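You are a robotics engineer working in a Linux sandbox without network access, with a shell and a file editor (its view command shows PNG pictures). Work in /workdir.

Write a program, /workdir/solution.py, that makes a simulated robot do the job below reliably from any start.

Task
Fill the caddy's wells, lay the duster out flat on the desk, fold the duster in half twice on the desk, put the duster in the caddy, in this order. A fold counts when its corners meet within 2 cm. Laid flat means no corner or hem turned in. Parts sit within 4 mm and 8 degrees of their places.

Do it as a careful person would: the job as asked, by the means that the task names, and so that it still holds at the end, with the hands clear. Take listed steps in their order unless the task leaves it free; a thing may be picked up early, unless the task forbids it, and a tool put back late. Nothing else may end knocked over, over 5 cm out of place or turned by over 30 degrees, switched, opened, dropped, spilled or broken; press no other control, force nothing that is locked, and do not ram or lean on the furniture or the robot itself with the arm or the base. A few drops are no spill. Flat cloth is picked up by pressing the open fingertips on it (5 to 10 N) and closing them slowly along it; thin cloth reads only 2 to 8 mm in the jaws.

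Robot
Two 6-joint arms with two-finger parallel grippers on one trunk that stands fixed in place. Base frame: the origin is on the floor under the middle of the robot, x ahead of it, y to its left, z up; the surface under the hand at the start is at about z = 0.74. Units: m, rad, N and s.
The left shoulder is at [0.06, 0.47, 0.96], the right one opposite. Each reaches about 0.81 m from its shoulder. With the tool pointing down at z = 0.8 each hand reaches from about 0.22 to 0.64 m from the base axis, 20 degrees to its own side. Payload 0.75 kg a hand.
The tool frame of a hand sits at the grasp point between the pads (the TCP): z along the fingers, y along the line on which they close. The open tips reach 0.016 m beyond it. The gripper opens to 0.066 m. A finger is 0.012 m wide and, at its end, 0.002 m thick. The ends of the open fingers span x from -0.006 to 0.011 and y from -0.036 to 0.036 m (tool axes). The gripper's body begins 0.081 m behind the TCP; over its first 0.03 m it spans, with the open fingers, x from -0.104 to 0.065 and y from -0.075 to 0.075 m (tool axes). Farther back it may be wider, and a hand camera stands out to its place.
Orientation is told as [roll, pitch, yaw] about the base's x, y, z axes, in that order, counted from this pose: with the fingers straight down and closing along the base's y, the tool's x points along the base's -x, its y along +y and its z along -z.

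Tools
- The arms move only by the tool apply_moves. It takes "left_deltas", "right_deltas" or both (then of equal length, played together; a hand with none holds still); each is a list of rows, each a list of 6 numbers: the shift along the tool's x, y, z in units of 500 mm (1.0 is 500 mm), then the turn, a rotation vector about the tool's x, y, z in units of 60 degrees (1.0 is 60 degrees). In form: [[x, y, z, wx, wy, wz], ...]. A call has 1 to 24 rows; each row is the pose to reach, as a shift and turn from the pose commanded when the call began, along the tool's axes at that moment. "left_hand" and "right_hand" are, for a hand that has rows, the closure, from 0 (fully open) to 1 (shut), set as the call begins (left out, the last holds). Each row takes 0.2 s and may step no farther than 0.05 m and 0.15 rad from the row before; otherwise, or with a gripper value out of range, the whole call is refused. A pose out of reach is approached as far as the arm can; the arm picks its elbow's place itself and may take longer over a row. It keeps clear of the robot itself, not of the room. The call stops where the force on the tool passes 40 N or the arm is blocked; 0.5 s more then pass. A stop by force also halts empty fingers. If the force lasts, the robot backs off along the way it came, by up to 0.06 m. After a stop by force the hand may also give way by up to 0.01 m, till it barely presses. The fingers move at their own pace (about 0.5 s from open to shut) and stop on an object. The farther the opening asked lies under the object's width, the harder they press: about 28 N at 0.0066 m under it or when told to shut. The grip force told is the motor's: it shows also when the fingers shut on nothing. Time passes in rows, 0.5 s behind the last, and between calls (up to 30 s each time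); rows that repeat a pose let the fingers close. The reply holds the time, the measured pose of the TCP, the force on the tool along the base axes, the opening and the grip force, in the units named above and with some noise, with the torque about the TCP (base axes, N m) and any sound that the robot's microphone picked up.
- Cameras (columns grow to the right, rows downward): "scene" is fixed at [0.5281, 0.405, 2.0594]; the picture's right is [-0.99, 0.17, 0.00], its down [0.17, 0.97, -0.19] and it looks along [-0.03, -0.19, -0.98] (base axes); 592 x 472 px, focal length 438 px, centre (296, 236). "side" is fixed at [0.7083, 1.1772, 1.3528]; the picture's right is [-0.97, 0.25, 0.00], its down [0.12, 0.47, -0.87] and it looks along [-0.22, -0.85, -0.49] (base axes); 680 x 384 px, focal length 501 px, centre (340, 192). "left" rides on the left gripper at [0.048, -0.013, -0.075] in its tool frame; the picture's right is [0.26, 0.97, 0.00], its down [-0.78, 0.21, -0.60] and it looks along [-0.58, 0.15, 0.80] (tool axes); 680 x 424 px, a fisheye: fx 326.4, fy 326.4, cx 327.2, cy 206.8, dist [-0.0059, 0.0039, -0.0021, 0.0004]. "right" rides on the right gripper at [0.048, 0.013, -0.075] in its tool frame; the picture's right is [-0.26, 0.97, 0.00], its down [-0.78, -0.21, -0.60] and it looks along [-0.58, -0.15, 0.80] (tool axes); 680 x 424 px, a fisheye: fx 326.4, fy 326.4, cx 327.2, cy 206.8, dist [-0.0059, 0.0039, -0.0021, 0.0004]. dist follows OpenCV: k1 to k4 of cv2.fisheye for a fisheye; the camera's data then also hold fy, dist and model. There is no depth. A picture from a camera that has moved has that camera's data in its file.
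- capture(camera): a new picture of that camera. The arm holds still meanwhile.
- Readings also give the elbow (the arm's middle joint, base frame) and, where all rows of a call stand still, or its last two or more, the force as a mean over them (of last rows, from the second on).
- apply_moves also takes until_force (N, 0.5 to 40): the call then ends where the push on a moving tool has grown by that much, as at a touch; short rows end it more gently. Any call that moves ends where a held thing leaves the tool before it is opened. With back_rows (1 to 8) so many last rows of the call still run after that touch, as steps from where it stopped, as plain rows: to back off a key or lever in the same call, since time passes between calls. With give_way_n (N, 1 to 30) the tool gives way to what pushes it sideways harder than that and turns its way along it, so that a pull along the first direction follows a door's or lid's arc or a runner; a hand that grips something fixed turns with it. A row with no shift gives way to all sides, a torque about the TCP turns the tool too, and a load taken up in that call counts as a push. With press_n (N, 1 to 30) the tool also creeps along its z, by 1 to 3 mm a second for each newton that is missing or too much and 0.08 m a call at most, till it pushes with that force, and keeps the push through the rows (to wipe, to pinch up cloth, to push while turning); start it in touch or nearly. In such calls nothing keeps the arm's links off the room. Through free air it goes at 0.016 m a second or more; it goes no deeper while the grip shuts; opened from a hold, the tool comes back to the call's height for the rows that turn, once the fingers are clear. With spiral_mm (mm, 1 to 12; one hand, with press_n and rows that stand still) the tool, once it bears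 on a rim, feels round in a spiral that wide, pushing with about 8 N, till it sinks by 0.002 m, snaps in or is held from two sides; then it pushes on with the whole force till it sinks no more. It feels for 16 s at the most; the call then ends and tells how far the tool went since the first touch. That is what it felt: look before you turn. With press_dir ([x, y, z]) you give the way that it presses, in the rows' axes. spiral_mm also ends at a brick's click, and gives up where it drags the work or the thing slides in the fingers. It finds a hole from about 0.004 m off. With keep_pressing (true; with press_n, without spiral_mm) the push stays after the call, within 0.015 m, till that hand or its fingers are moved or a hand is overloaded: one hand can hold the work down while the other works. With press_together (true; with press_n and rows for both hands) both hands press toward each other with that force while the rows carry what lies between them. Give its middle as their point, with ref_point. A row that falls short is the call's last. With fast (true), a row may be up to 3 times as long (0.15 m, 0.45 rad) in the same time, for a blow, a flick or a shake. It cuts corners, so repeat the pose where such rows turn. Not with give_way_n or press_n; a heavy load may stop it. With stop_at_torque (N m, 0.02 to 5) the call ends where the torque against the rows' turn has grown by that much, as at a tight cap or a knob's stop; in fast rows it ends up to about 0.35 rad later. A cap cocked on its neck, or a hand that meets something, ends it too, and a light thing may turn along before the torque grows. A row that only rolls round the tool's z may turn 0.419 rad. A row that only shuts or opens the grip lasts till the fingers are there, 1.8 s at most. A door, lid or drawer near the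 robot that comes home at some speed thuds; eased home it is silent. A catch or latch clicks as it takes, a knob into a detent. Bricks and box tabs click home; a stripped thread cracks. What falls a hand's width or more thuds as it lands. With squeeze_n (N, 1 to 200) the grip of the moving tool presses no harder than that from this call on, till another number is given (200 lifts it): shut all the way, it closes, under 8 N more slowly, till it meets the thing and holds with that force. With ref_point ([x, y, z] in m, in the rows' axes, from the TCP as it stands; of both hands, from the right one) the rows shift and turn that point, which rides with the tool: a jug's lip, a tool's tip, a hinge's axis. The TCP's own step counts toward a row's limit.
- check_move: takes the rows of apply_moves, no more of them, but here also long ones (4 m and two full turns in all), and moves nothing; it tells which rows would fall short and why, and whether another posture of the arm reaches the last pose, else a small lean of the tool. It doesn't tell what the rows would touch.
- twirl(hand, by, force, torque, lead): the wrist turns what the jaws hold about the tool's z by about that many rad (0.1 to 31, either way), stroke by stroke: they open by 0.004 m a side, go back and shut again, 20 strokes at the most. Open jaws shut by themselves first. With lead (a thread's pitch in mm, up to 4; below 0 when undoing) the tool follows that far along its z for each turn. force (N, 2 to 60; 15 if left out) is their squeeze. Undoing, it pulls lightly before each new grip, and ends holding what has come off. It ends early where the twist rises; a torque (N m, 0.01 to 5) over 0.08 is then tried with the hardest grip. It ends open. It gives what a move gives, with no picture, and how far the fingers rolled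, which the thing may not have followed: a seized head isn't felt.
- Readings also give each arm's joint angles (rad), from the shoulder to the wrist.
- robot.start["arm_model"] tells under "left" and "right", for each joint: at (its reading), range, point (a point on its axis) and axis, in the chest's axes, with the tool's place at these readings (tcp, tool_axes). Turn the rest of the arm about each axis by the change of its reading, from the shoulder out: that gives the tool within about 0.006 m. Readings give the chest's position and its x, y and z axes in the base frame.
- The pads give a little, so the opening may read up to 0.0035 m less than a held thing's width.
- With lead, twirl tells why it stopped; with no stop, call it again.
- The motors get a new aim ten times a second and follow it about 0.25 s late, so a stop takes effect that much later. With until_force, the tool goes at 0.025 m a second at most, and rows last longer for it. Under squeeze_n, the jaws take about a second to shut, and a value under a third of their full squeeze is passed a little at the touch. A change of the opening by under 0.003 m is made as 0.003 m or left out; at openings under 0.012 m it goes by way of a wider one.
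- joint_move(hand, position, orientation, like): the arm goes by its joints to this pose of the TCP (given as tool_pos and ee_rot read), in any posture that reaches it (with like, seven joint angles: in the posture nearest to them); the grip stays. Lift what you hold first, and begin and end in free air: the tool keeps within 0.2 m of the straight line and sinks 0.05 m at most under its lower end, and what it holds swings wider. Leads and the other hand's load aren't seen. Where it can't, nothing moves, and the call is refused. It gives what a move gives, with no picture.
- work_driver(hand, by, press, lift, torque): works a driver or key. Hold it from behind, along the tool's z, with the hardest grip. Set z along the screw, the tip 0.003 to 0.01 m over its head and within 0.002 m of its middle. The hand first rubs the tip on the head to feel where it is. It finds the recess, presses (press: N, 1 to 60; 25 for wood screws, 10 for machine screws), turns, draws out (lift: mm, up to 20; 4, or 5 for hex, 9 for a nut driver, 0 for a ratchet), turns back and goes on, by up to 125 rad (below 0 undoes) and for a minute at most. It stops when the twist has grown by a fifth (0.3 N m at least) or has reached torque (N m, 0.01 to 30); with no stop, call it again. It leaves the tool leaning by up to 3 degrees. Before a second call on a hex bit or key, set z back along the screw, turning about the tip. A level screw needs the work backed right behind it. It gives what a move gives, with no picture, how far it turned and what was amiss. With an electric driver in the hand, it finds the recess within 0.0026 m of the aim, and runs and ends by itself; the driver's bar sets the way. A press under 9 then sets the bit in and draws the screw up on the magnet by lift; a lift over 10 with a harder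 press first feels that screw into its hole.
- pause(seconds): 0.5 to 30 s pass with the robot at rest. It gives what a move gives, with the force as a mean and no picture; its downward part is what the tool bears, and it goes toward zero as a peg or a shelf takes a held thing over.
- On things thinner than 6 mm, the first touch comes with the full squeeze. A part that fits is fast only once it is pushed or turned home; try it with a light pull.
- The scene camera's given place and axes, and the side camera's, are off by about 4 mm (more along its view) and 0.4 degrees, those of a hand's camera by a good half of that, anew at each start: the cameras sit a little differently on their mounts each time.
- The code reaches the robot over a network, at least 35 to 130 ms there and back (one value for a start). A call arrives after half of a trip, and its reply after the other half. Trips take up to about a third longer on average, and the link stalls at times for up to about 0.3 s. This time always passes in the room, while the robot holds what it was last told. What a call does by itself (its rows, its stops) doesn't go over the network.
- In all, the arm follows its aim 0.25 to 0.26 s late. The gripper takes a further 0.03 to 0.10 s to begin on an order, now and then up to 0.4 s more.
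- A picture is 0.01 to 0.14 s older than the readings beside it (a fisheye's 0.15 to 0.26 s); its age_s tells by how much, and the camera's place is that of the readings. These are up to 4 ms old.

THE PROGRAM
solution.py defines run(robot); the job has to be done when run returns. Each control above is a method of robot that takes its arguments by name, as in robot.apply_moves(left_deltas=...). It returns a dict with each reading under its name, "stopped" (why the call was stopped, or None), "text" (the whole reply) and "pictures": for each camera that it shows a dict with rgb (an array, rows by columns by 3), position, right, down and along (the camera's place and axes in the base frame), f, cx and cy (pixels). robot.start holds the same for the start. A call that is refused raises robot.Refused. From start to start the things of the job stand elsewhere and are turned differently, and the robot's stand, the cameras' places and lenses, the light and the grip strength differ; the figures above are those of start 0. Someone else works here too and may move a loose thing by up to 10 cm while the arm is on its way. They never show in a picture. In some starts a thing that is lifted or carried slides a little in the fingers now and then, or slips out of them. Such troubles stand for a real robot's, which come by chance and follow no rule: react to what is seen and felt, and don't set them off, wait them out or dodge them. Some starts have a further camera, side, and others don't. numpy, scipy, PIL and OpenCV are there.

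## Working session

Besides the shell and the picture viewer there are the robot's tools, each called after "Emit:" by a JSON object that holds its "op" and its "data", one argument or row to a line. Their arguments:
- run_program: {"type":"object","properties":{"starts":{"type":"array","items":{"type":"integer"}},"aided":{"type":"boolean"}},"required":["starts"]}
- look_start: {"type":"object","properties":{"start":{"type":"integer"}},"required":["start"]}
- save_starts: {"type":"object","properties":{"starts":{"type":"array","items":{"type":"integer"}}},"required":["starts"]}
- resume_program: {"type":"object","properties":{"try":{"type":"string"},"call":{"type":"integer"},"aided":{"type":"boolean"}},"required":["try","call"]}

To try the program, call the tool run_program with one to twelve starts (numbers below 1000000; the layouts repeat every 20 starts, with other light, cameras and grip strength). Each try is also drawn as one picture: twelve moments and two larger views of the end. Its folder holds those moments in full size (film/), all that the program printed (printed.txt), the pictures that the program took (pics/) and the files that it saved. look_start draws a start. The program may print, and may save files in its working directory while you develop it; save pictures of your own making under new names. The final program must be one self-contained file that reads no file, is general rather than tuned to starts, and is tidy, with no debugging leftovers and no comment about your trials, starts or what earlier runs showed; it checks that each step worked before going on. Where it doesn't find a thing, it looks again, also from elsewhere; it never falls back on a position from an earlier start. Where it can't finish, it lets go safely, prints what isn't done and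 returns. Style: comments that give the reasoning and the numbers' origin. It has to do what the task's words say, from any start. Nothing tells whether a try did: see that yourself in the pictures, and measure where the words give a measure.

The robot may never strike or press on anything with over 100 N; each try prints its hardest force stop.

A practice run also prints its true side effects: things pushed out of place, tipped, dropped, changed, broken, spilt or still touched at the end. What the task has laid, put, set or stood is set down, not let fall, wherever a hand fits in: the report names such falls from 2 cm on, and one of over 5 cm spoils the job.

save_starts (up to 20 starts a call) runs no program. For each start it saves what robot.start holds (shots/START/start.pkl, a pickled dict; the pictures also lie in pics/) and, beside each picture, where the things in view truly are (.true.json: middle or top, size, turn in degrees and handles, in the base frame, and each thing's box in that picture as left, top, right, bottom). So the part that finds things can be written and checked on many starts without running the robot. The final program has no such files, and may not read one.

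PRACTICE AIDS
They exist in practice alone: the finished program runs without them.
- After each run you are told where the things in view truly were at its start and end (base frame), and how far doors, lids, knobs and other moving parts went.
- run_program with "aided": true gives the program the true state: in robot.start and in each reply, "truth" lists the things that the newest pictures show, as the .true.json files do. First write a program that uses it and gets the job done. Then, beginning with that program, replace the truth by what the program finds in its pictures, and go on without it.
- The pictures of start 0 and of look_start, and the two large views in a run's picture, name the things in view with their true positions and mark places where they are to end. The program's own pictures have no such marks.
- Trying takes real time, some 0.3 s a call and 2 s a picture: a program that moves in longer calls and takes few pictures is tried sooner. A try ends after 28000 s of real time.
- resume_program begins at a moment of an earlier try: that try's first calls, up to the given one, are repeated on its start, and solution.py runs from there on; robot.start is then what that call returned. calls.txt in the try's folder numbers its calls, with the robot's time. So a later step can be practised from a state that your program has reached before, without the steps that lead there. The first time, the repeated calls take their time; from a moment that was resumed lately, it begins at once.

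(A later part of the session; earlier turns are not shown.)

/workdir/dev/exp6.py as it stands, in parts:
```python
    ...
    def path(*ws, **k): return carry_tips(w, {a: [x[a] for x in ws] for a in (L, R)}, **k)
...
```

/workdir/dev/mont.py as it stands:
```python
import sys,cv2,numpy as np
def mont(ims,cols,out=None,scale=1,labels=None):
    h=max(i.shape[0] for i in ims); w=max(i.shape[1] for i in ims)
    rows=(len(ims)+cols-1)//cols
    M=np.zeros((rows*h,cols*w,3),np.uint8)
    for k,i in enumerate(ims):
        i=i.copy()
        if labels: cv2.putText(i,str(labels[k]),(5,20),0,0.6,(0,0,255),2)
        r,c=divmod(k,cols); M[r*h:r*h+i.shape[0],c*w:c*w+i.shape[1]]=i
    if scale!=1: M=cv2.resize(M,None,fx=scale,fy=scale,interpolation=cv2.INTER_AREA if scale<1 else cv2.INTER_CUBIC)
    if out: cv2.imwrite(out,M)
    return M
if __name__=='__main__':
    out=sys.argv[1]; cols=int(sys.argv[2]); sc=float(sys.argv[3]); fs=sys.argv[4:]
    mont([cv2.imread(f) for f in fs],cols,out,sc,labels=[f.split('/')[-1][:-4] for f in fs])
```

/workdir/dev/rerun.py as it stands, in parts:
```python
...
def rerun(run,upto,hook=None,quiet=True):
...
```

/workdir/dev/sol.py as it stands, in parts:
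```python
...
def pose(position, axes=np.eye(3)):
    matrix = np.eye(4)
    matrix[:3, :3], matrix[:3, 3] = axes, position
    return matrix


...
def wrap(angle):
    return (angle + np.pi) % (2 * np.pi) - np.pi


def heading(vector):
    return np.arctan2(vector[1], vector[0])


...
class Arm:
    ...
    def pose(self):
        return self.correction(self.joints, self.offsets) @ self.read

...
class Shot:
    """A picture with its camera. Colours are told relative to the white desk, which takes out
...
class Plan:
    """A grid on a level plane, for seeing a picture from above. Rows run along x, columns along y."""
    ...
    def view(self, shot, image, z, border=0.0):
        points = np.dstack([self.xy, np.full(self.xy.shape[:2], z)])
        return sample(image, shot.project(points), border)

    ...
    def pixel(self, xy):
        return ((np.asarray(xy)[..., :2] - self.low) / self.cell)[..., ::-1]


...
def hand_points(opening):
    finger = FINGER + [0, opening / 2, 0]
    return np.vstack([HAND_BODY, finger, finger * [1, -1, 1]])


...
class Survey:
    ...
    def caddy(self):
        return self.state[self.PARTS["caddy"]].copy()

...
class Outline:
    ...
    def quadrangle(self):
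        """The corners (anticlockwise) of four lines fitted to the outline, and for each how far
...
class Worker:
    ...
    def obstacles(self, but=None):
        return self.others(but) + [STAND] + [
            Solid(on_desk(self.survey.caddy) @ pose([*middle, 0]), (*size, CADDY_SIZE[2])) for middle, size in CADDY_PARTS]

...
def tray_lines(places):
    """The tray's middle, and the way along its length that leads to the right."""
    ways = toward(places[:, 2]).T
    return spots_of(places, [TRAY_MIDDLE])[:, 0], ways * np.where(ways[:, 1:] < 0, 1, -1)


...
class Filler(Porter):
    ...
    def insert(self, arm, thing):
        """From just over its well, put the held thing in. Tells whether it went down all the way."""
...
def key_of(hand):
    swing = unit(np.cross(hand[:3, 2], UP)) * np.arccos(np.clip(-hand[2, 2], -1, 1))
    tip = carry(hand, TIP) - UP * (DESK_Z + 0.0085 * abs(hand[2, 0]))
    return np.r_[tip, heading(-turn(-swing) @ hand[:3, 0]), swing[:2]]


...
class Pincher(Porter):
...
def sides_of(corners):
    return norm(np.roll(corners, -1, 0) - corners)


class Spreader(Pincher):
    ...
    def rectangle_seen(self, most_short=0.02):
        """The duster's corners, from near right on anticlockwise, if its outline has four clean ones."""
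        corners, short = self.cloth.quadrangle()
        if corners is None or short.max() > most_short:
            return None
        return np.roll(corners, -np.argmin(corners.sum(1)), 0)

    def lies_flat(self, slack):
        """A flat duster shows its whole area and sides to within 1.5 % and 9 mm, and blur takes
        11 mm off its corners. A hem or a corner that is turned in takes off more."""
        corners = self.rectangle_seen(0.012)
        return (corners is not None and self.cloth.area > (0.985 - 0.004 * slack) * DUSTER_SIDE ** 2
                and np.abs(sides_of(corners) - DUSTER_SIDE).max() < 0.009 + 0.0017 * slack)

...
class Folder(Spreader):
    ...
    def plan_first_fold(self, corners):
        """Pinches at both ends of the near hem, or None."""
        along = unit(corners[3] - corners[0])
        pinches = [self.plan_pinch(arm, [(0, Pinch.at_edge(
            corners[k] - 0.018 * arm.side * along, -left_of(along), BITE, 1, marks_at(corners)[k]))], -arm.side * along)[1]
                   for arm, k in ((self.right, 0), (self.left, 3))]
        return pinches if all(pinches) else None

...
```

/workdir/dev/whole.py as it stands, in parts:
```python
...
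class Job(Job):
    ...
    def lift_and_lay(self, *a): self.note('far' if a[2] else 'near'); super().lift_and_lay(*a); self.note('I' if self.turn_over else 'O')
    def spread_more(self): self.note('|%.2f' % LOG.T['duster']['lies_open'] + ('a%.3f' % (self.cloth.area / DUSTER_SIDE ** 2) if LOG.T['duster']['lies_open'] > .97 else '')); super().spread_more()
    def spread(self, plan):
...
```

```bash
cd /workdir; for f in runs/030_*/printed.txt; do s=${f:14:3}; grep -E "^ *[0-9]+ +[0-9]+s (F1|F2|END)" $f | awk -v s=$s '{ $2=""; print s, $0}' | grep -v -E "swivel$|slide\([-0-9,]*\)$" | cut -c1-120; done | sed 's/ hung.*//; s/ STOW True True/ ST/; s/  */ /g'
```

```text
300 351 F1 ok (-2,-9) (-10,-10) (153,312,154,315) 2/3 c(3,1) c(2,-3)
300 369 F2 ok max 19 (-7,6) (-8,-3) (5,-9) (10,6) (148,152,161,168) 6
300 400 F2 ok max 20 (-7,4) (-7,1) (7,-10) (6,6) (160,169,173,153) 10 ST (8,3) top 51
300 591 F1 ok (2,-9) (-16,-15) (153,314,150,321) 3/3 c(0,1) c(4,-3)
300 609 F2 ok max 26 (-9,3) (-7,-5) (-1,-3) (17,5) (150,151,156,162) 5
300 649 F2 ok max 17 (-7,3) (-5,-2) (4,-9) (7,8) (151,169,174,152) 8 ST (15,-1) top 41
300 827 F1 ok (5,-4) (-2,-8) (155,317,153,311) 3/5 c(0,0) c(3,-1)
300 845 F2 ok max 11 (-5,1) (-1,-4) (3,-4) (2,7) (151,150,163,159) 7
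302 336 F1 ok (10,-6) (-1,-10) (155,312,153,317) 3/7 c(5,-5) c(-1,0)
302 353 F2 ok max 12 (-6,2) (5,-3) (2,-4) (0,5) (154,155,160,162) 8
302 385 F2 BAD max 16 (-7,2) (4,-4) (5,-6) (-2,9) (155,168,134,163) 8 ST (-11,-14) top 52
302 674 F1 ok (-9,-23) (-21,-12) (151,317,157,311) 6/3 c(4,-5) c(-2,-3)
302 694 F2 ok max 20 (-1,6) (-3,-9) (-7,-2) (11,5) (156,152,149,161) 7
302 734 F2 BAD max 23 (0,-3) (-2,-10) (-3,0) (5,12) (164,167,136,162) 14 ST (-10,-1) top 43
302 980 F1 ok (5,-1) (-20,7) (153,316,152,318) 3/2 c(-13,11) c(-2,1)
302 996 F2 ok max 15 (-5,1) (-3,-3) (3,-6) (4,8) (150,149,159,167) 6
302 1029 F2 BAD max 16 (-6,2) (-4,-2) (1,-7) (9,7) (163,167,128,161) 11 ST (-8,-6) top 55
302 1061 END (1,3,0) max 16 (0,6) (-4,2) (-6,-3) (9,-6) [caddy(100,161,-68) s (0,-3,0)]
303 387 F1 ok (12,-7) (0,-11) (156,316,151,312) 4/6 c(-2,3) c(-1,4)
303 404 F2 ok max 24 (-10,8) (4,3) (6,-11) (0,0) (147,153,162,167) 4
303 435 F2 ok max 30 (-16,12) (12,7) (4,-6) (0,-13) (160,157,170,157) 12 ST (31,-16) top 46
305 272 F1 ok (1,-1) (-5,-6) (154,318,147,309) 3/3 c(-6,1) c(-2,2)
305 289 F2 ok max 19 (-8,1) (-7,0) (6,-7) (10,6) (149,151,157,163) 4
305 328 F2 BAD max 40 (-3,25) (-3,-8) (4,-15) (1,-2) (150,162,180,150) 10 ST (19,-4) top 55
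305 481 F1 ok (3,-3) (-9,-8) (153,313,154,317) 2/3 c(-4,1) c(-2,3)
305 498 F2 ok max 25 (-7,9) (-3,7) (3,-14) (7,-2) (152,152,157,165) 4
305 529 F2 ok max 46 (12,26) (-8,5) (2,-20) (-5,-11) (151,159,155,152) 9 ST (23,-14) top 47
305 678 F1 ok (5,-5) (-3,2) (154,313,153,309) 6/4 c(-4,-1) c(-2,2)
305 696 F2 ok max 22 (-7,9) (-2,5) (0,-12) (9,-1) (150,152,161,164) 4
305 919 F1 ok (0,-2) (-6,1) (156,317,151,305) 3/2 c(-4,2) c(-4,4)
305 936 F2 ok max 21 (-4,7) (-5,5) (1,-13) (8,1) (149,153,158,168) 4
305 984 F2 ok max 28 (-2,11) (-5,8) (4,-16) (3,-3) (154,169,168,154) 15 ST (-2,-8) top 42
305 1011 END (3,-7,0) max 27 (-9,5) (-9,2) (15,-7) (3,0) [caddy(1,175,49) s (-2,6,0)]
306 366 F1 ok (1,-4) (-11,-7) (159,313,148,317) 2/3 c(-3,1) c(1,-3)
306 384 F2 ok max 34 (-12,11) (-10,7) (3,-13) (19,-5) (152,155,158,162) 6
306 425 F2 ok max 33 (-8,14) (-6,8) (5,-16) (10,-6) (152,171,172,155) 13 ST (4,-11) top 43
306 573 F1 ok (5,-5) (5,-7) (153,317,154,321) 3/5 c(-1,-1) c(-2,-1)
306 590 F2 ok max 20 (-4,3) (1,-2) (7,-9) (-3,8) (157,155,161,167) 4
306 622 F2 ok max 18 (-6,5) (1,-2) (7,-7) (-2,4) (161,164,171,148) 11 ST (-6,-2) top 52
306 820 F1 ok (6,-3) (-1,-9) (155,317,155,320) 3/6 c(-1,1) c(0,0)
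306 836 F2 ok max 14 (-1,0) (4,-4) (-2,-4) (-2,8) (159,154,166,160) 8
306 877 F2 ok max 20 (0,1) (6,-5) (0,-6) (-6,11) (161,164,167,155) 9 ST (-3,1) top 39
306 901 END (-2,-8,0) max 19 (0,1) (7,-2) (3,-6) (-10,8) [caddy(75,76,19) s (0,6,0)]
307 708 F1 ok (-6,5) (-2,-7) (155,316,151,313) 2/2 c(9,0) c(6,4)
307 725 F2 ok max 30 (-8,0) (-15,6) (9,-10) (15,4) (151,154,157,164) 4
307 958 F1 ok (2,-6) (-5,-9) (153,315,157,313) 3/3 c(10,3) c(8,0)
307 976 F2 ok max 24 (-7,3) (-5,-3) (9,-11) (3,12) (146,153,162,167) 5
307 1008 F2 ok max 29 (-8,0) (-4,-4) (9,-12) (4,16) (153,156,168,173) 9 ST (3,15) top 44
307 1162 F1 ok (9,-9) (-1,-9) (154,312,155,319) 2/7 c(9,3) c(9,0)
307 1179 F2 ok max 26 (-12,4) (-3,-4) (11,-8) (4,8) (147,153,158,166) 4
307 1212 F2 BAD max 25 (-13,4) (-3,-1) (11,-6) (5,4) (166,158,177,153) 11 ST (7,6) top 57
307 1262 END (1,-11,-2) max 25 (-10,-9) (-1,-3) (11,5) (-1,6) [caddy(196,112,59) s s (-1,7,2)]
308 369 F1 ok (9,-6) (-3,-13) (156,320,151,320) 3/6 c(0,0) c(3,0)
308 387 F2 ok max 19 (-11,1) (-3,-5) (7,-3) (7,6) (152,153,161,163) 7
308 531 F1 ok (3,-4) (-7,-15) (156,317,153,321) 2/3 c(-1,-1) c(3,-1)
308 547 F2 ok max 42 (-13,-5) (-10,-9) (25,11) (-2,3) (158,152,165,168) 7
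308 586 F2 ok max 37 (-8,-5) (-5,-6) (24,-1) (-11,12) (166,161,160,155) 10 ST (7,7) top 47
308 735 F1 ok (-4,-5) (-15,-12) (154,316,151,319) 2/3 c(-1,-2) c(4,0)
308 751 F2 ok max 23 (-1,-2) (-6,-6) (-1,-5) (8,12) (147,156,160,165) 7
308 934 F1 ok (10,-4) (0,-9) (155,318,156,318) 4/3 c(0,-1) c(3,0)
308 950 F2 ok max 16 (-8,3) (1,-1) (5,-7) (3,5) (151,155,165,165) 8
308 1045 END (3,2,2) max 15 (-7,2) (2,-1) (5,-8) (0,7) [caddy(137,214,119) s (-2,-1,-1)]
313 358 F1 ok (7,-1) (-8,-10) (157,316,147,318) 4/3 c(0,-2) c(-3,3)
313 377 F2 ok max 33 (-15,5) (-9,3) (6,-9) (18,1) (152,162,157,160) 7
313 488 F1 BAD (3,-3) (-12,-12) (154,315,153,328) 3/3 c(0,0) c(-5,3)
313 570 F1 ok (5,1) (-4,-9) (155,319,153,316) 3/3 c(1,-2) c(-3,3)
313 587 F2 ok max 16 (-7,0) (-2,0) (3,-6) (7,6) (153,156,158,162) 5
313 627 F2 ok max 16 (-5,1) (0,-1) (5,-8) (1,8) (158,171,168,154) 9 ST (7,7) top 37
315 424 F1 ok (6,-5) (-3,-9) (153,319,152,317) 4/7 c(0,-1) c(-5,-2)
315 440 F2 ok max 16 (-8,-1) (-2,-6) (8,-2) (2,9) (151,151,160,160) 6
315 479 F2 BAD max 25 (-4,-4) (2,-6) (4,-7) (-2,17) (159,175,151,166) 8 ST (11,7) top 47
315 626 F1 ok (5,-3) (-2,-9) (154,318,154,320) 3/3 c(-1,-1) c(-5,-3)
315 643 F2 ok max 24 (-10,-2) (-5,-4) (14,-5) (1,11) (149,154,158,158) 7
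315 682 F2 ok max 19 (-7,-3) (-2,-7) (10,-1) (-2,12) (160,172,164,171) 9 ST (2,6) top 44
315 927 F1 ok (3,-2) (-3,-7) (151,317,157,318) 3/3 c(-1,-1) c(-4,-2)
315 944 F2 BAD max 143 (11,-33) (14,-35) (15,-28) (-41,97) None 4
315 981 END (1,-2,0) max 143 (11,-33) (14,-35) (15,-28) (-41,97) [caddy(54,2,-98) s (-1,0,0)]
317 395 F1 ok (4,-3) (-8,-5) (151,319,154,315) 2/2 c(3,0) c(3,1)
317 412 F2 ok max 26 (-9,10) (-5,6) (3,-14) (11,-1) (143,156,160,170) 5
317 453 F2 ok max 29 (1,18) (0,2) (-7,-9) (6,-11) (144,154,150,161) 8 ST (-16,5) top 52
317 572 F1 ok (3,-5) (-9,-7) (152,316,157,315) 3/3 c(1,-2) c(2,0)
317 588 F2 ok max 16 (-6,3) (-3,-2) (0,-7) (8,6) (151,153,158,166) 4
317 629 F2 ok max 18 (-3,2) (1,-2) (2,-9) (-1,8) (156,166,165,156) 9 ST (5,-3) top 43
317 990 F1 ok (17,-12) (1,-15) (156,317,153,325) 2/4 c(3,0) c(2,1)
317 1006 F2 ok max 21 (-9,11) (8,-1) (1,-7) (1,-2) (149,157,162,160) 8
317 1062 F2 ok max 22 (-10,9) (8,-2) (3,-8) (-1,1) (159,167,167,155) 10 ST (0,21) top 45
317 1111 END (4,-9,-4) max 23 (14,1) (-8,-5) (-8,4) (2,0) [caddy(177,21,-129) s (-5,7,4)]
319 299 F1 ok (4,-4) (-6,-12) (155,315,148,319) 3/3 c(3,3) c(7,1)
319 316 F2 ok max 22 (-9,6) (-5,2) (8,-9) (6,1) (149,156,158,164) 4
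319 356 F2 BAD max 24 (-10,11) (-1,-3) (5,-8) (5,1) (144,169,179,151) 9 ST (-18,2) top 52
```

```bash
cd /workdir; cat > dev/t_f2.py <<'E'
from replay import *
import glob,re,cv2
from mont import mont
from scipy.spatial.transform import Rotation as Ro
def hand(o,a): return sol.pose(o[a+'_tool_pos'],Ro.from_euler('xyz',o[a+'_ee_rot']).as_matrix()@sol.DOWN_AXES)
def K(o): return [np.array(t['own_corners']) for t in o.get('truth',[]) if t['name']=='duster']
ims=[];labs=[]
for d in sorted(glob.glob('/workdir/runs/%s_*'%sys.argv[1])):
    L=[l for l in open(d+'/printed.txt') if re.match(r' *\d+ +\d+s F[12] ',l)]; log=None
    for a,b in zip(L,L[1:]):
        if ' F1 ok' in a and ' F2 ' in b:
            log=log or pickle.load(open(d+'/log.pkl','rb')); i,j=int(a.split()[0]),int(b.split()[0])
            seg=log[i:j+1]; sc=[o for n,k,o in seg if n=='capture' and k['camera']=='scene']
            k0=next(K(o)[0] for n,k,o in log[i::-1] if K(o)); k1=K(sc[-1])[0]
            c=[m for m,(n,k,o) in enumerate(seg) if k.get('left_hand')==1.0][-1]; r=[m for m,(n,k,o) in enumerate(seg) if m>c and 'left_hand' in k][0]
            h0,h1=sol.key_of(hand(seg[c][2],'left')),sol.key_of(hand(seg[r-1][2],'left'))
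            R=np.argsort(k0[:,1])[:2]; T=np.argsort(k0[:,1])[2:]
            D=k1[T].mean(0)-k1[R].mean(0)
            print(d[-3:],j,'w%.1f/%.1f'%(seg[c][2]['left_width']*1e3,seg[r-1][2]['left_width']*1e3),'p0',np.int32(h0[:3]*1e3),'p1',np.int32(h1[:3]*1e3),'sw',np.int32(np.degrees(h1[3:])),'Rmove',np.int32(1e3*(k1[R]-k0[R]).mean(0)[:2]),'Lcorner-p0',np.int32(1e3*(k0[T].mean(0)[:2]-h0[:2])),'-p1',np.int32(1e3*(k1[T].mean(0)[:2]-h1[:2])),'R-p1',np.int32(1e3*(k1[R].mean(0)[:2]-h1[:2])),'D',np.int32(D[:2]*1e3))
            p=sc[-1]['pictures']['scene']; sh=sol.Shot(p); m=k1[R].mean(0)[:2]; pl=sol.Plan(m-[.04,.04],m+[.2,.2],.001)
            im=pl.view(sh,np.asarray(p['rgb'])[...,::-1].copy(),.755)
            for q in range(4): cv2.circle(im,tuple(np.int32(pl.pixel(k1[q])).tolist()),2,(0,0,255) if q in T else (255,0,0),-1)
            ims.append(im[:238,:238]); labs.append('%s:%d'%(d[-3:],j))
mont(ims,6,'/tmp/m.png',1,labs)
E
python3 dev/t_f2.py 030 | sed 's/  */ /g; s/\[ /[/g'
```

```text
300 369 w5.9/4.0 p0 [375 267 4] p1 [381 -20 24] sw [0 12 -19] Rmove [-2 -3] Lcorner-p0 [-85 8] -p1 [-81 -19] R-p1 [-95 -15] D [14 -4]
300 609 w5.4/4.3 p0 [385 278 4] p1 [389 0 22] sw [-1 14 -19] Rmove [-3 10] Lcorner-p0 [-77 6] -p1 [-74 -16] R-p1 [-90 -17] D [16 0]
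300 845 w7.2/4.2 p0 [382 271 4] p1 [372 -16 24] sw [-3 13 -20] Rmove [-2 5] Lcorner-p0 [-81 6] -p1 [-79 -8] R-p1 [-85 -10] D [6 1]
302 353 w7.6/3.2 p0 [387 263 2] p1 [371 -32 23] sw [-6 11 -23] Rmove [-2 8] Lcorner-p0 [-86 3] -p1 [-85 0] R-p1 [-87 -1] D [1 1]
302 694 w6.8/4.3 p0 [391 291 3] p1 [394 0 28] sw [-2 16 -20] Rmove [-3 0] Lcorner-p0 [-81 3] -p1 [-81 -3] R-p1 [-85 -5] D [4 2]
302 996 w5.8/4.0 p0 [399 258 3] p1 [381 -29 25] sw [-6 9 -24] Rmove [-3 8] Lcorner-p0 [-77 0] -p1 [-76 -7] R-p1 [-84 -7] D [8 0]
303 404 w3.9/3.9 p0 [389 259 3] p1 [383 -34 24] sw [-2 8 -21] Rmove [0 5] Lcorner-p0 [-88 5] -p1 [-79 -15] R-p1 [-84 -4] D [5 -11]
305 289 w4.2/4.0 p0 [408 275 3] p1 [390 -12 26] sw [-3 13 -22] Rmove [-3 6] Lcorner-p0 [-91 20] -p1 [-79 0] R-p1 [-95 2] D [15 -2]
305 498 w4.2/4.0 p0 [405 256 4] p1 [388 -44 27] sw [-3 7 -24] Rmove [1 9] Lcorner-p0 [-92 14] -p1 [-78 -6] R-p1 [-87 10] D [8 -16]
305 696 w4.0/4.0 p0 [383 265 3] p1 [372 -28 25] sw [-3 11 -21] Rmove [0 6] Lcorner-p0 [-80 8] -p1 [-68 -12] R-p1 [-76 0] D [8 -13]
305 936 w4.4/4.0 p0 [392 266 3] p1 [386 -30 25] sw [-1 9 -21] Rmove [-1 8] Lcorner-p0 [-90 7] -p1 [-78 -9] R-p1 [-86 3] D [8 -13]
306 384 w5.9/4.0 p0 [406 276 3] p1 [406 -19 20] sw [-1 8 -22] Rmove [0 0] Lcorner-p0 [-86 8] -p1 [-70 -22] R-p1 [-91 -3] D [21 -18]
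306 590 w4.0/4.3 p0 [387 263 6] p1 [381 -33 26] sw [-1 8 -21] Rmove [-2 0] Lcorner-p0 [-92 10] -p1 [-86 -10] R-p1 [-89 -9] D [3 -1]
306 836 w8.1/4.0 p0 [372 277 3] p1 [375 -21 23] sw [-1 11 -18] Rmove [0 5] Lcorner-p0 [-83 -3] -p1 [-79 -8] R-p1 [-75 -12] D [-4 4]
307 725 w4.2/3.9 p0 [375 264 6] p1 [409 -12 21] sw [0 11 -19] Rmove [-4 7] Lcorner-p0 [-86 0] -p1 [-75 -33] R-p1 [-99 -28] D [24 -5]
307 976 w5.1/4.1 p0 [372 257 5] p1 [384 -20 22] sw [-2 10 -20] Rmove [-6 9] Lcorner-p0 [-85 -5] -p1 [-80 -23] R-p1 [-92 -23] D [12 0]
307 1179 w4.2/4.2 p0 [386 262 5] p1 [380 -24 20] sw [-6 11 -21] Rmove [-11 3] Lcorner-p0 [-91 5] -p1 [-88 -17] R-p1 [-102 -14] D [14 -3]
308 387 w6.9/3.9 p0 [389 275 4] p1 [383 -16 22] sw [0 12 -18] Rmove [-2 14] Lcorner-p0 [-92 0] -p1 [-82 -5] R-p1 [-97 -7] D [14 2]
308 547 w7.2/3.9 p0 [405 291 5] p1 [376 3 21] sw [-4 18 -17] Rmove [3 10] Lcorner-p0 [-91 8] -p1 [-63 6] R-p1 [-87 -5] D [24 11]
308 751 w6.9/2.4 p0 [405 293 4] p1 [391 0 21] sw [-2 14 -18] Rmove [0 9] Lcorner-p0 [-81 3] -p1 [-76 1] R-p1 [-84 -5] D [7 6]
308 950 w7.5/4.2 p0 [375 277 4] p1 [367 -8 19] sw [0 14 -16] Rmove [2 7] Lcorner-p0 [-79 4] -p1 [-65 -21] R-p1 [-73 -19] D [7 -2]
313 377 w7.0/4.1 p0 [398 282 3] p1 [401 -2 26] sw [-4 14 -20] Rmove [0 10] Lcorner-p0 [-83 6] -p1 [-74 -19] R-p1 [-98 -11] D [24 -8]
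313 587 w4.8/4.1 p0 [398 291 4] p1 [398 11 26] sw [-4 16 -19] Rmove [-1 12] Lcorner-p0 [-89 6] -p1 [-84 -15] R-p1 [-94 -15] D [10 0]
315 440 w6.4/3.4 p0 [394 271 2] p1 [395 -21 19] sw [0 9 -23] Rmove [-2 9] Lcorner-p0 [-92 2] -p1 [-79 -3] R-p1 [-89 -10] D [10 6]
315 643 w7.0/3.8 p0 [378 277 3] p1 [377 -12 19] sw [-2 12 -20] Rmove [-3 8] Lcorner-p0 [-83 0] -p1 [-70 -10] R-p1 [-85 -15] D [15 5]
315 944 w3.5/2.2 p0 [387 291 2] p1 [392 -1 17] sw [-1 15 -20] Rmove [0 18] Lcorner-p0 [-86 -5] -p1 [-115 60] R-p1 [-89 -7] D [-25 68]
317 412 w4.6/3.8 p0 [387 271 4] p1 [394 -18 21] sw [0 11 -22] Rmove [0 10] Lcorner-p0 [-87 5] -p1 [-82 -23] R-p1 [-95 -7] D [13 -15]
317 588 w4.1/4.3 p0 [380 266 4] p1 [387 -21 23] sw [1 12 -20] Rmove [-4 4] Lcorner-p0 [-90 5] -p1 [-87 -15] R-p1 [-96 -13] D [8 -1]
317 1006 w7.6/3.8 p0 [370 267 2] p1 [378 -32 25] sw [1 9 -21] Rmove [-1 11] Lcorner-p0 [-87 -4] -p1 [-81 -16] R-p1 [-82 -6] D [1 -9]
319 316 w4.5/3.8 p0 [394 256 5] p1 [388 -15 20] sw [4 11 -18] Rmove [-2 12] Lcorner-p0 [-90 9] -p1 [-80 -28] R-p1 [-93 -20] D [13 -7]
```

View /tmp/m.png

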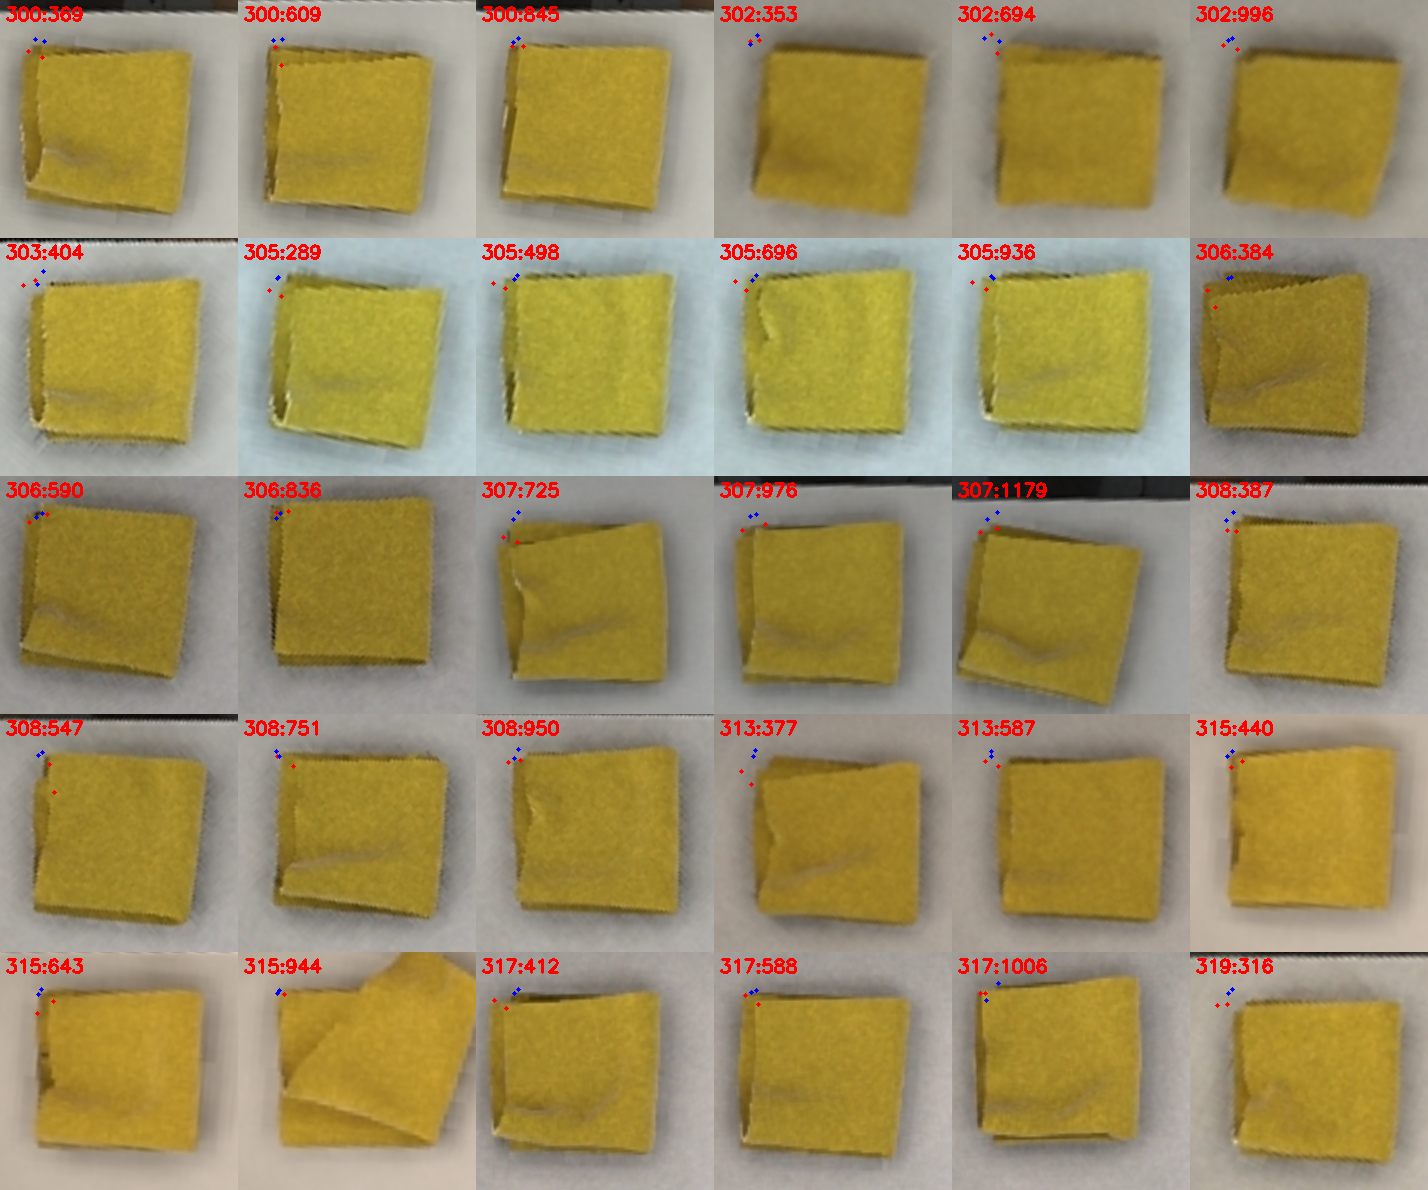

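```bash
cd /workdir; for f in runs/030_*/printed.txt; do s=${f:14:3}; awk -v s=$s '/VAR/{match($0,/VAR [0-9.]+ [0-9.]+ [0-9.]+/); v=substr($0,RSTART+4,RLENGTH-4)} / F2 /{match($0,/max [0-9]+/); m=substr($0,RSTART+4,RLENGTH-4); if(/STOW/) printf "%s:%s [%s] %s->%s; ", s,$1,v,p,m; p=m}' $f; done; echo; python3 dev/t_snap.py side 6 030_start305:306:330 030_start305:505:530 030_start317:430:455
```

```text
300:400 [0.016 0.03 0.055] 18->20; 300:649 [0.022 0.03 0.08] 23->17; 302:385 [0.016 0.03 0.08] 14->16; 302:734 [0.016 0.045 0.08] 19->23; 302:1029 [0.019 0.045 0.08] 16->16; 303:435 [0.019 0.045 0.17] 24->30; 305:328 [0.022 0.03 0.17] 15->40; 305:529 [0.016 0.03 0.17] 26->46; 305:984 [0.016 0.045 0.055] 24->28; 306:425 [0.016 0.045 0.08] 29->33; 306:622 [0.016 0.045 0.08] 20->18; 306:877 [0.016 0.03 0.08] 18->20; 307:1008 [0.022 0.03 0.08] 25->29; 307:1212 [0.019 0.045 0.08] 25->25; 308:586 [0.019 0.03 0.055] 41->37; 313:627 [0.022 0.03 0.08] 15->16; 315:479 [0.016 0.03 0.08] 20->25; 315:682 [0.019 0.045 0.08] 21->19; 317:453 [0.019 0.03 0.17] 24->29; 317:629 [0.019 0.03 0.08] 15->18; 317:1062 [0.016 0.03 0.08] 21->22; 319:356 [0.022 0.045 0.17] 17->24; 
['305:306', '305:315', '305:317', '305:319', '305:321', '305:328', '305:507', '305:516', '305:518', '305:520', '305:522', '305:529', '317:430', '317:440', '317:442', '317:444', '317:446', '317:453']
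```

View /tmp/m.png

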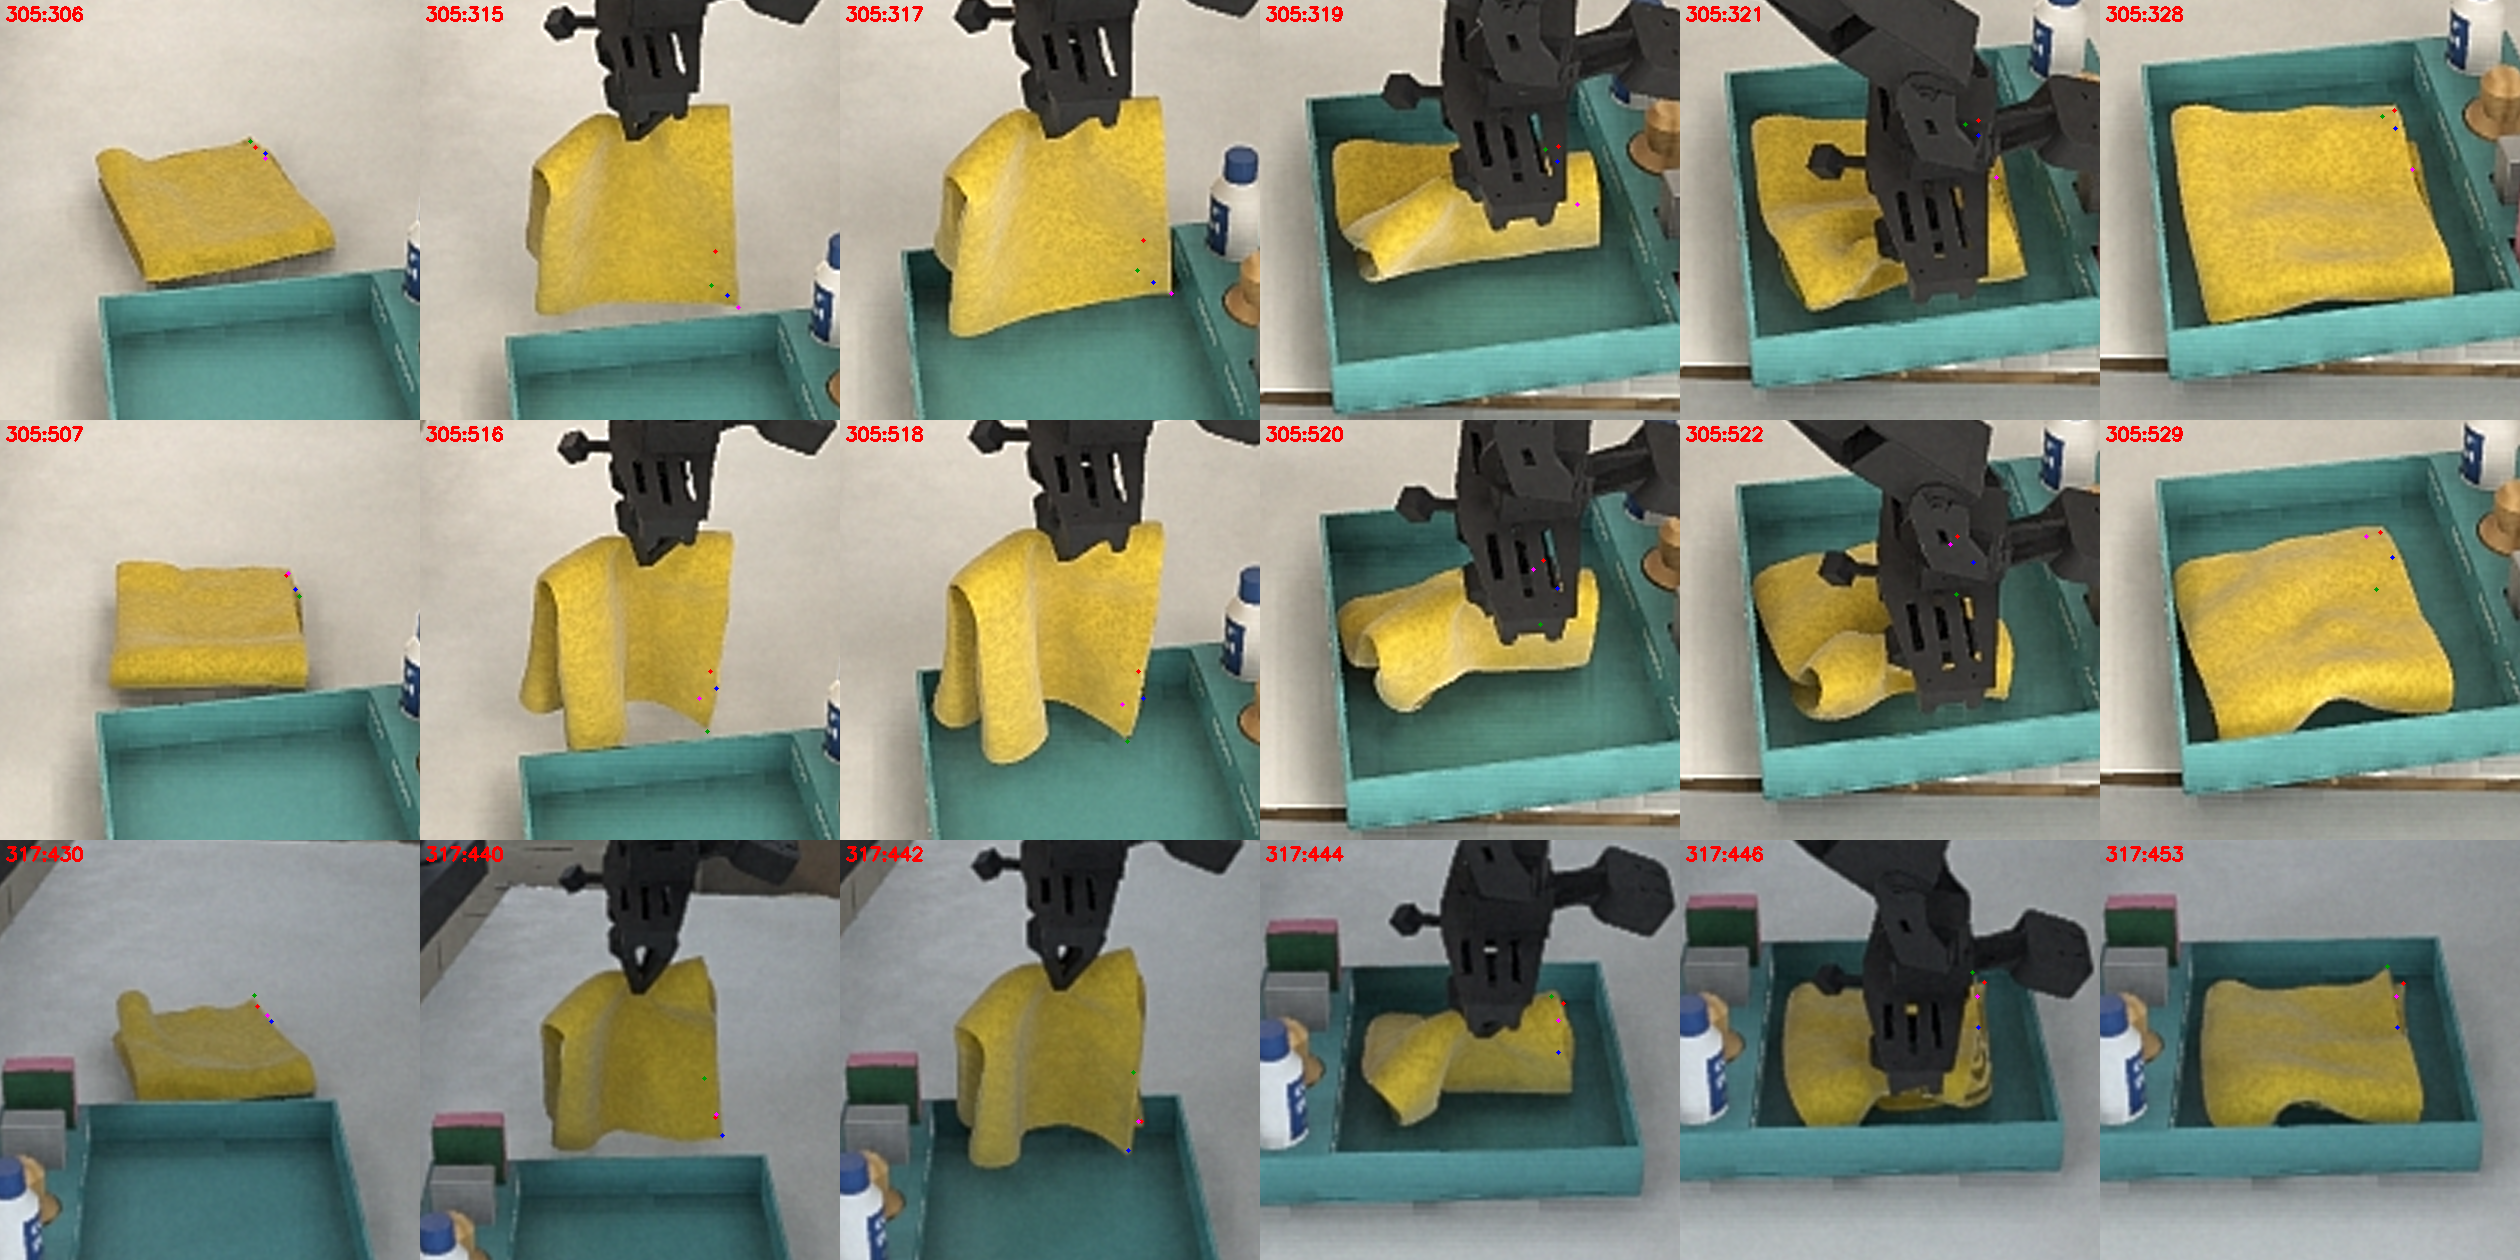

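```bash
cd /workdir; grep -n "F2 ok" runs/030_start305/printed.txt | sed -n 9,14p | cut -c1-130; grep -n "F2 ok" runs/030_start308/printed.txt | sed -n 1,5p | cut -c1-130; grep FLAT runs/030_start307/printed.txt | cut -c1-420 | head -2
cat > /tmp/a.py <<'E'
import sys; sys.path.insert(0,'/workdir/dev')
from rerun import *
run,n=sys.argv[1],int(sys.argv[2])
def hook(m,r):
    ps=m.Folder.plan_stow; pp=m.Pincher.plan_pinch; cw=m.Pincher.cloth_ways; cl=m.clearance
    def plan_stow(s,c):
        o=ps(s,c)
        if o is None:
            P=lambda *a:print(*a,file=sys.stderr)
            P(r.i,'caddy',s.survey.caddy,'spine',s.spine,'mid',c.mean(0),m.tray_lines(s.survey.caddy[None]))
            s.plan_pinch=lambda *a:(x:=pp(s,*a),P(' pinch',x[0],x[1] and (x[1].yaw,x[1].lean)))[0]
            def cws(k,st,step):
                x=cw(s,k,st,step); a=s.right
                P('  ways',x and (m.wrap(m.heading(-x[a][-1][:3,0])-k[a][-1][3]),[round(cl(m.hand_points(.035),x[a],[o]),3) for o in s.obstacles()])); return x
            s.cloth_ways=cws; ps(s,c); raise Stop
        return o
    m.Folder.plan_stow=plan_stow
rerun(run,n,hook)
E
python3 /tmp/a.py 030_start308 1000 & python3 /tmp/a.py 030_start305 1000; wait
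```

```text
18:713  1019s F2 ok max 19 (-4,7) (0,4) (0,-12) (4,1) (153,168,155,155) slide(59,-71)
19:721  1031s F2 ok max 19 (-4,7) (0,4) (0,-12) (4,1) (153,168,155,155) slide(-1,-2)
20:729  1042s F2 ok max 19 (-4,7) (0,4) (0,-12) (4,1) (153,167,155,157) slide(-1,-2)
21:737  1054s F2 ok max 19 (-4,7) (0,4) (0,-12) (4,1) (153,167,155,157) slide(-1,-1)
22:745  1066s F2 ok max 19 (-4,7) (0,4) (0,-12) (4,1) (153,167,155,158) slide(0,-1)
26:936  1360s F2 ok max 21 (-4,7) (-5,5) (1,-13) (8,1) (149,153,158,168) 4
4:387   487s F2 ok max 19 (-11,1) (-3,-5) (7,-3) (7,6) (152,153,161,163) 7
5:396   506s F2 ok max 16 (-8,0) (-1,-6) (5,-2) (5,8) (150,159,161,171) swivel
9:547   746s F2 ok max 42 (-13,-5) (-10,-9) (25,11) (-2,3) (158,152,165,168) 7
10:556   765s F2 ok max 41 (-11,-7) (-8,-9) (26,11) (-6,5) (156,159,151,153) swivel
11:564   778s F2 ok max 41 (-12,-6) (-9,-9) (26,10) (-5,6) (159,158,150,155) slide(-11,-104)
400   455s FLAT VAR 0.016 0.03 0.08 [caddy(-160,-39,-9) s (-3,-2,0)] |0.31 drag 2 |0.72 far 3/4 O |0.98a0.987 far MISS@254 39/39 O |0.98a0.987 far MISS@261 39/39 O |0.98a0.987 far MISS@268 39/39 O |0.98a0.987 far MISS@275 39/39 O |0.98a0.987 far MISS@282 39/39 O |0.98a0.987 far MISS@289 39/39 O |0.98a0.986 far MISS@296 39/39 O |0.98a0.986 far MISS@303 39/39 O |0.98a0.987 far MISS@310 39/39 O |0.98a0.987 far MISS@317 
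576   663s FLAT VAR 0.019 0.03 0.055 |0.98a0.986 far MISS@409 39/39 O |0.98a0.986 far MISS@416 39/39 O |0.98a0.986 far MISS@423 39/39 O |0.98a0.986 far MISS@430 39/39 O |0.98a0.986 far MISS@437 39/39 O |0.98a0.986 far MISS@444 39/39 O |0.98a0.986 far MISS@451 39/39 O |0.98a0.986 far MISS@458 39/39 O |0.98a0.986 far MISS@465 39/39 O |0.98a0.986 far MISS@472 39/39 O |0.98a0.986 far MISS@479 39/39 O |0.98a0.986 far MISS713 caddy [ 0.556 -0.326 -1.388] spine [ 0.349 -0.937] mid [ 0.475 -0.07 ] (array([[ 0.522, -0.332]]), array([[ 0.182, -0.983]]))
 pinch inf None
 pinch inf None
768 caddy [ 0.495 -0.327  2.179] spine [ 0.673 -0.74 ] mid [ 0.374 -0.088] (array([[ 0.523, -0.308]]), array([[ 0.571, -0.821]]))
 pinch 1.5058732072968444 (np.float32(3.8793302), np.float64(0.05))
  ways (np.float64(0.16117891596796552), [np.float64(0.074), np.float64(0.041), np.float64(0.037), np.float64(0.009), np.float64(0.136), np.float64(0.054), np.float64(0.044), np.float64(0.019), np.float64(0.014)])
 pinch inf None
```

```bash
cd /workdir; cat > /tmp/a.py <<'E'
import sys; sys.path.insert(0,'/workdir/dev')
from rerun import *
import cv2
from mont import mont
run=sys.argv[1]; ims=[]; labs=[]
def hook(m,r):
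    sm=m.Spreader.spread_more
    def spread_more(s):
        T=m.LOG.T['duster']
        if T['lies_open']>=.975 and not (labs and run[-3:]=='307' and r.i<700):
            c,short=s.cloth.quadrangle(); rs=s.rectangle_seen()
            print(run[-3:],r.i,T['lies_open'],'a%.3f'%(s.cloth.area/.313**2),np.int32(m.sides_of(c)*1000),np.int32(short*1000),[bool(s.lies_flat(k)) for k in (0,1,4)],rs is not None and s.plan_first_fold(rs) is not None,'xmin %.3f near %.3f'%(s.cloth.points[:,0].min(),s.near_x),file=sys.stderr)
            pl=m.Plan(s.cloth.middle-.2,s.cloth.middle+.2,.0014); im=pl.view(s.cloth.shot,np.uint8(np.clip(s.cloth.shot.colour*220,0,255))[...,::-1].copy(),.745)
            for q in T['own_corners']: cv2.circle(im,tuple(np.int32(pl.pixel(q)).tolist()),2,(0,0,255),-1)
            cv2.putText(im,'%s:%d'%(run[-3:],r.i),(5,15),0,.5,(0,0,255),1); cv2.imwrite('/tmp/fl_%s_%04d.png'%(run[-3:],r.i),im[:285,:285]); labs.append(1)
        sm(s)
    m.Spreader.spread_more=spread_more
rerun(run,5000,hook)
E
rm -f /tmp/fl_*; time (for s in 300 302 305 306 307 308 313 315 317 319; do echo $s; done | xargs -P2 -I{} python3 /tmp/a.py 030_start{} 2>&1 | sort); python3 - <<'E'
import sys,glob,cv2; sys.path.insert(0,'/workdir/dev')
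from mont import mont
mont([cv2.imread(f) for f in sorted(glob.glob('/tmp/fl_*'))],6,'/tmp/m.png')
E
```

```text
300 255 0.98 a0.972 [300 298 315 312] [6 4 7 9] [False, False, True] False xmin 0.286 near 0.305
300 300 1.0 a1.003 [311 305 311 317] [4 1 1 7] [True, True, True] False xmin 0.308 near 0.305
300 540 1.0 a1.002 [312 304 312 314] [6 1 2 5] [True, True, True] False xmin 0.288 near 0.305
300 753 1.0 a1.000 [314 306 310 313] [7 1 2 7] [True, True, True] False xmin 0.294 near 0.305
300 772 1.0 a0.995 [313 305 311 313] [4 1 7 4] [True, True, True] False xmin 0.300 near 0.305
302 258 0.99 a0.988 [309 313 306 309] [9 6 5 5] [True, True, True] False xmin 0.282 near 0.305
302 265 0.99 a0.991 [312 312 312 303] [7 5 6 3] [False, True, True] False xmin 0.292 near 0.305
302 287 0.99 a1.001 [312 305 311 316] [5 0 4 7] [True, True, True] False xmin 0.304 near 0.305
302 621 1.0 a0.996 [306 311 312 313] [4 8 2 5] [True, True, True] False xmin 0.298 near 0.305
302 909 1.0 a0.997 [313 302 314 314] [10  4  3  6] [False, True, True] True xmin 0.314 near 0.305
305 399 0.98 a0.980 [306 314 306 307] [4 5 8 5] [False, False, True] False xmin 0.278 near 0.305
305 406 0.99 a0.988 [310 313 312 302] [2 6 7 4] [False, True, True] False xmin 0.294 near 0.305
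305 429 0.99 a0.997 [309 308 310 312] [5 3 2 6] [True, True, True] False xmin 0.302 near 0.305
305 627 0.98 a0.964 [288 317 313 306] [ 2 12 11  0] [False, False, False] True xmin 0.310 near 0.305
305 843 0.99 a0.981 [308 313 307 307] [6 6 4 1] [False, True, True] True xmin 0.306 near 0.305
305 866 1.0 a0.994 [311 307 310 312] [5 3 3 6] [True, True, True] False xmin 0.302 near 0.305
306 305 1.0 a1.009 [313 309 311 314] [5 0 4 4] [True, True, True] False xmin 0.280 near 0.305
306 312 1.0 a1.013 [315 314 313 309] [4 2 5 3] [True, True, True] False xmin 0.298 near 0.305
307 1108 1.0 a0.992 [312 300 309 316] [5 0 0 8] [False, False, True] False xmin 0.296 near 0.305
307 249 0.98 a0.987 [309 303 311 312] [5 2 2 8] [False, True, True] False xmin 0.290 near 0.305
307 909 0.99 a0.983 [319 314 293 315] [ 4 10 15  7] [False, False, False] True xmin 0.298 near 0.305
308 257 1.0 a0.997 [308 305 312 316] [4 2 7 7] [True, True, True] False xmin 0.296 near 0.305
308 300 1.0 a1.002 [314 305 309 316] [4 3 4 7] [True, True, True] False xmin 0.302 near 0.305
308 322 1.0 a1.003 [312 305 311 317] [6 0 1 6] [True, True, True] False xmin 0.304 near 0.305
308 474 1.0 a1.014 [316 315 311 310] [3 4 3 6] [True, True, True] False xmin 0.282 near 0.305
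308 481 1.0 a1.016 [316 315 313 309] [3 4 5 4] [True, True, True] False xmin 0.300 near 0.305
308 880 1.0 a1.003 [311 316 306 313] [5 7 5 4] [True, True, True] False xmin 0.281 near 0.305
308 887 0.99 a1.005 [314 312 315 307] [3 7 7 2] [True, True, True] False xmin 0.296 near 0.305
313 239 0.99 a0.999 [315 306 306 314] [5 3 1 7] [True, True, True] False xmin 0.286 near 0.305
313 285 1.0 a1.006 [314 308 312 313] [5 3 7 5] [True, True, True] False xmin 0.300 near 0.305
313 306 1.0 a0.998 [311 306 310 316] [5 6 0 5] [True, True, True] False xmin 0.300 near 0.305
315 335 0.99 a0.996 [311 305 309 315] [4 0 6 6] [True, True, True] False xmin 0.302 near 0.305
315 356 0.99 a0.983 [313 314 304 305] [ 6  6 10  4] [False, True, True] False xmin 0.304 near 0.305
315 377 1.0 a1.004 [312 312 310 315] [5 4 5 6] [True, True, True] False xmin 0.302 near 0.305
315 879 0.99 a0.991 [310 307 307 314] [6 4 4 8] [True, True, True] False xmin 0.302 near 0.305
317 344 0.98 a0.995 [314 301 306 318] [4 0 3 6] [False, False, True] False xmin 0.297 near 0.305
317 829 1.0 a1.010 [314 314 314 311] [4 8 3 7] [True, True, True] False xmin 0.220 near 0.305
317 836 1.0 a1.019 [314 316 315 313] [4 7 3 6] [True, True, True] False xmin 0.298 near 0.305
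317 851 1.0 a1.010 [312 314 312 313] [7 3 9 3] [True, True, True] False xmin 0.262 near 0.305
317 858 1.0 a1.010 [316 314 314 307] [6 6 9 3] [True, True, True] False xmin 0.304 near 0.305
317 898 0.99 a1.010 [315 310 313 313] [7 1 2 6] [True, True, True] False xmin 0.300 near 0.305
317 920 0.99 a1.001 [310 316 309 310] [3 4 4 6] [True, True, True] False xmin 0.300 near 0.305
317 941 1.0 a1.011 [313 310 313 315] [4 1 5 5] [True, True, True] False xmin 0.304 near 0.305
319 251 1.0 a0.986 [310 303 308 312] [5 0 8 4] [False, True, True] False xmin 0.300 near 0.305
real	2m7.855s
user	3m51.263s
sys	0m12.284s
```

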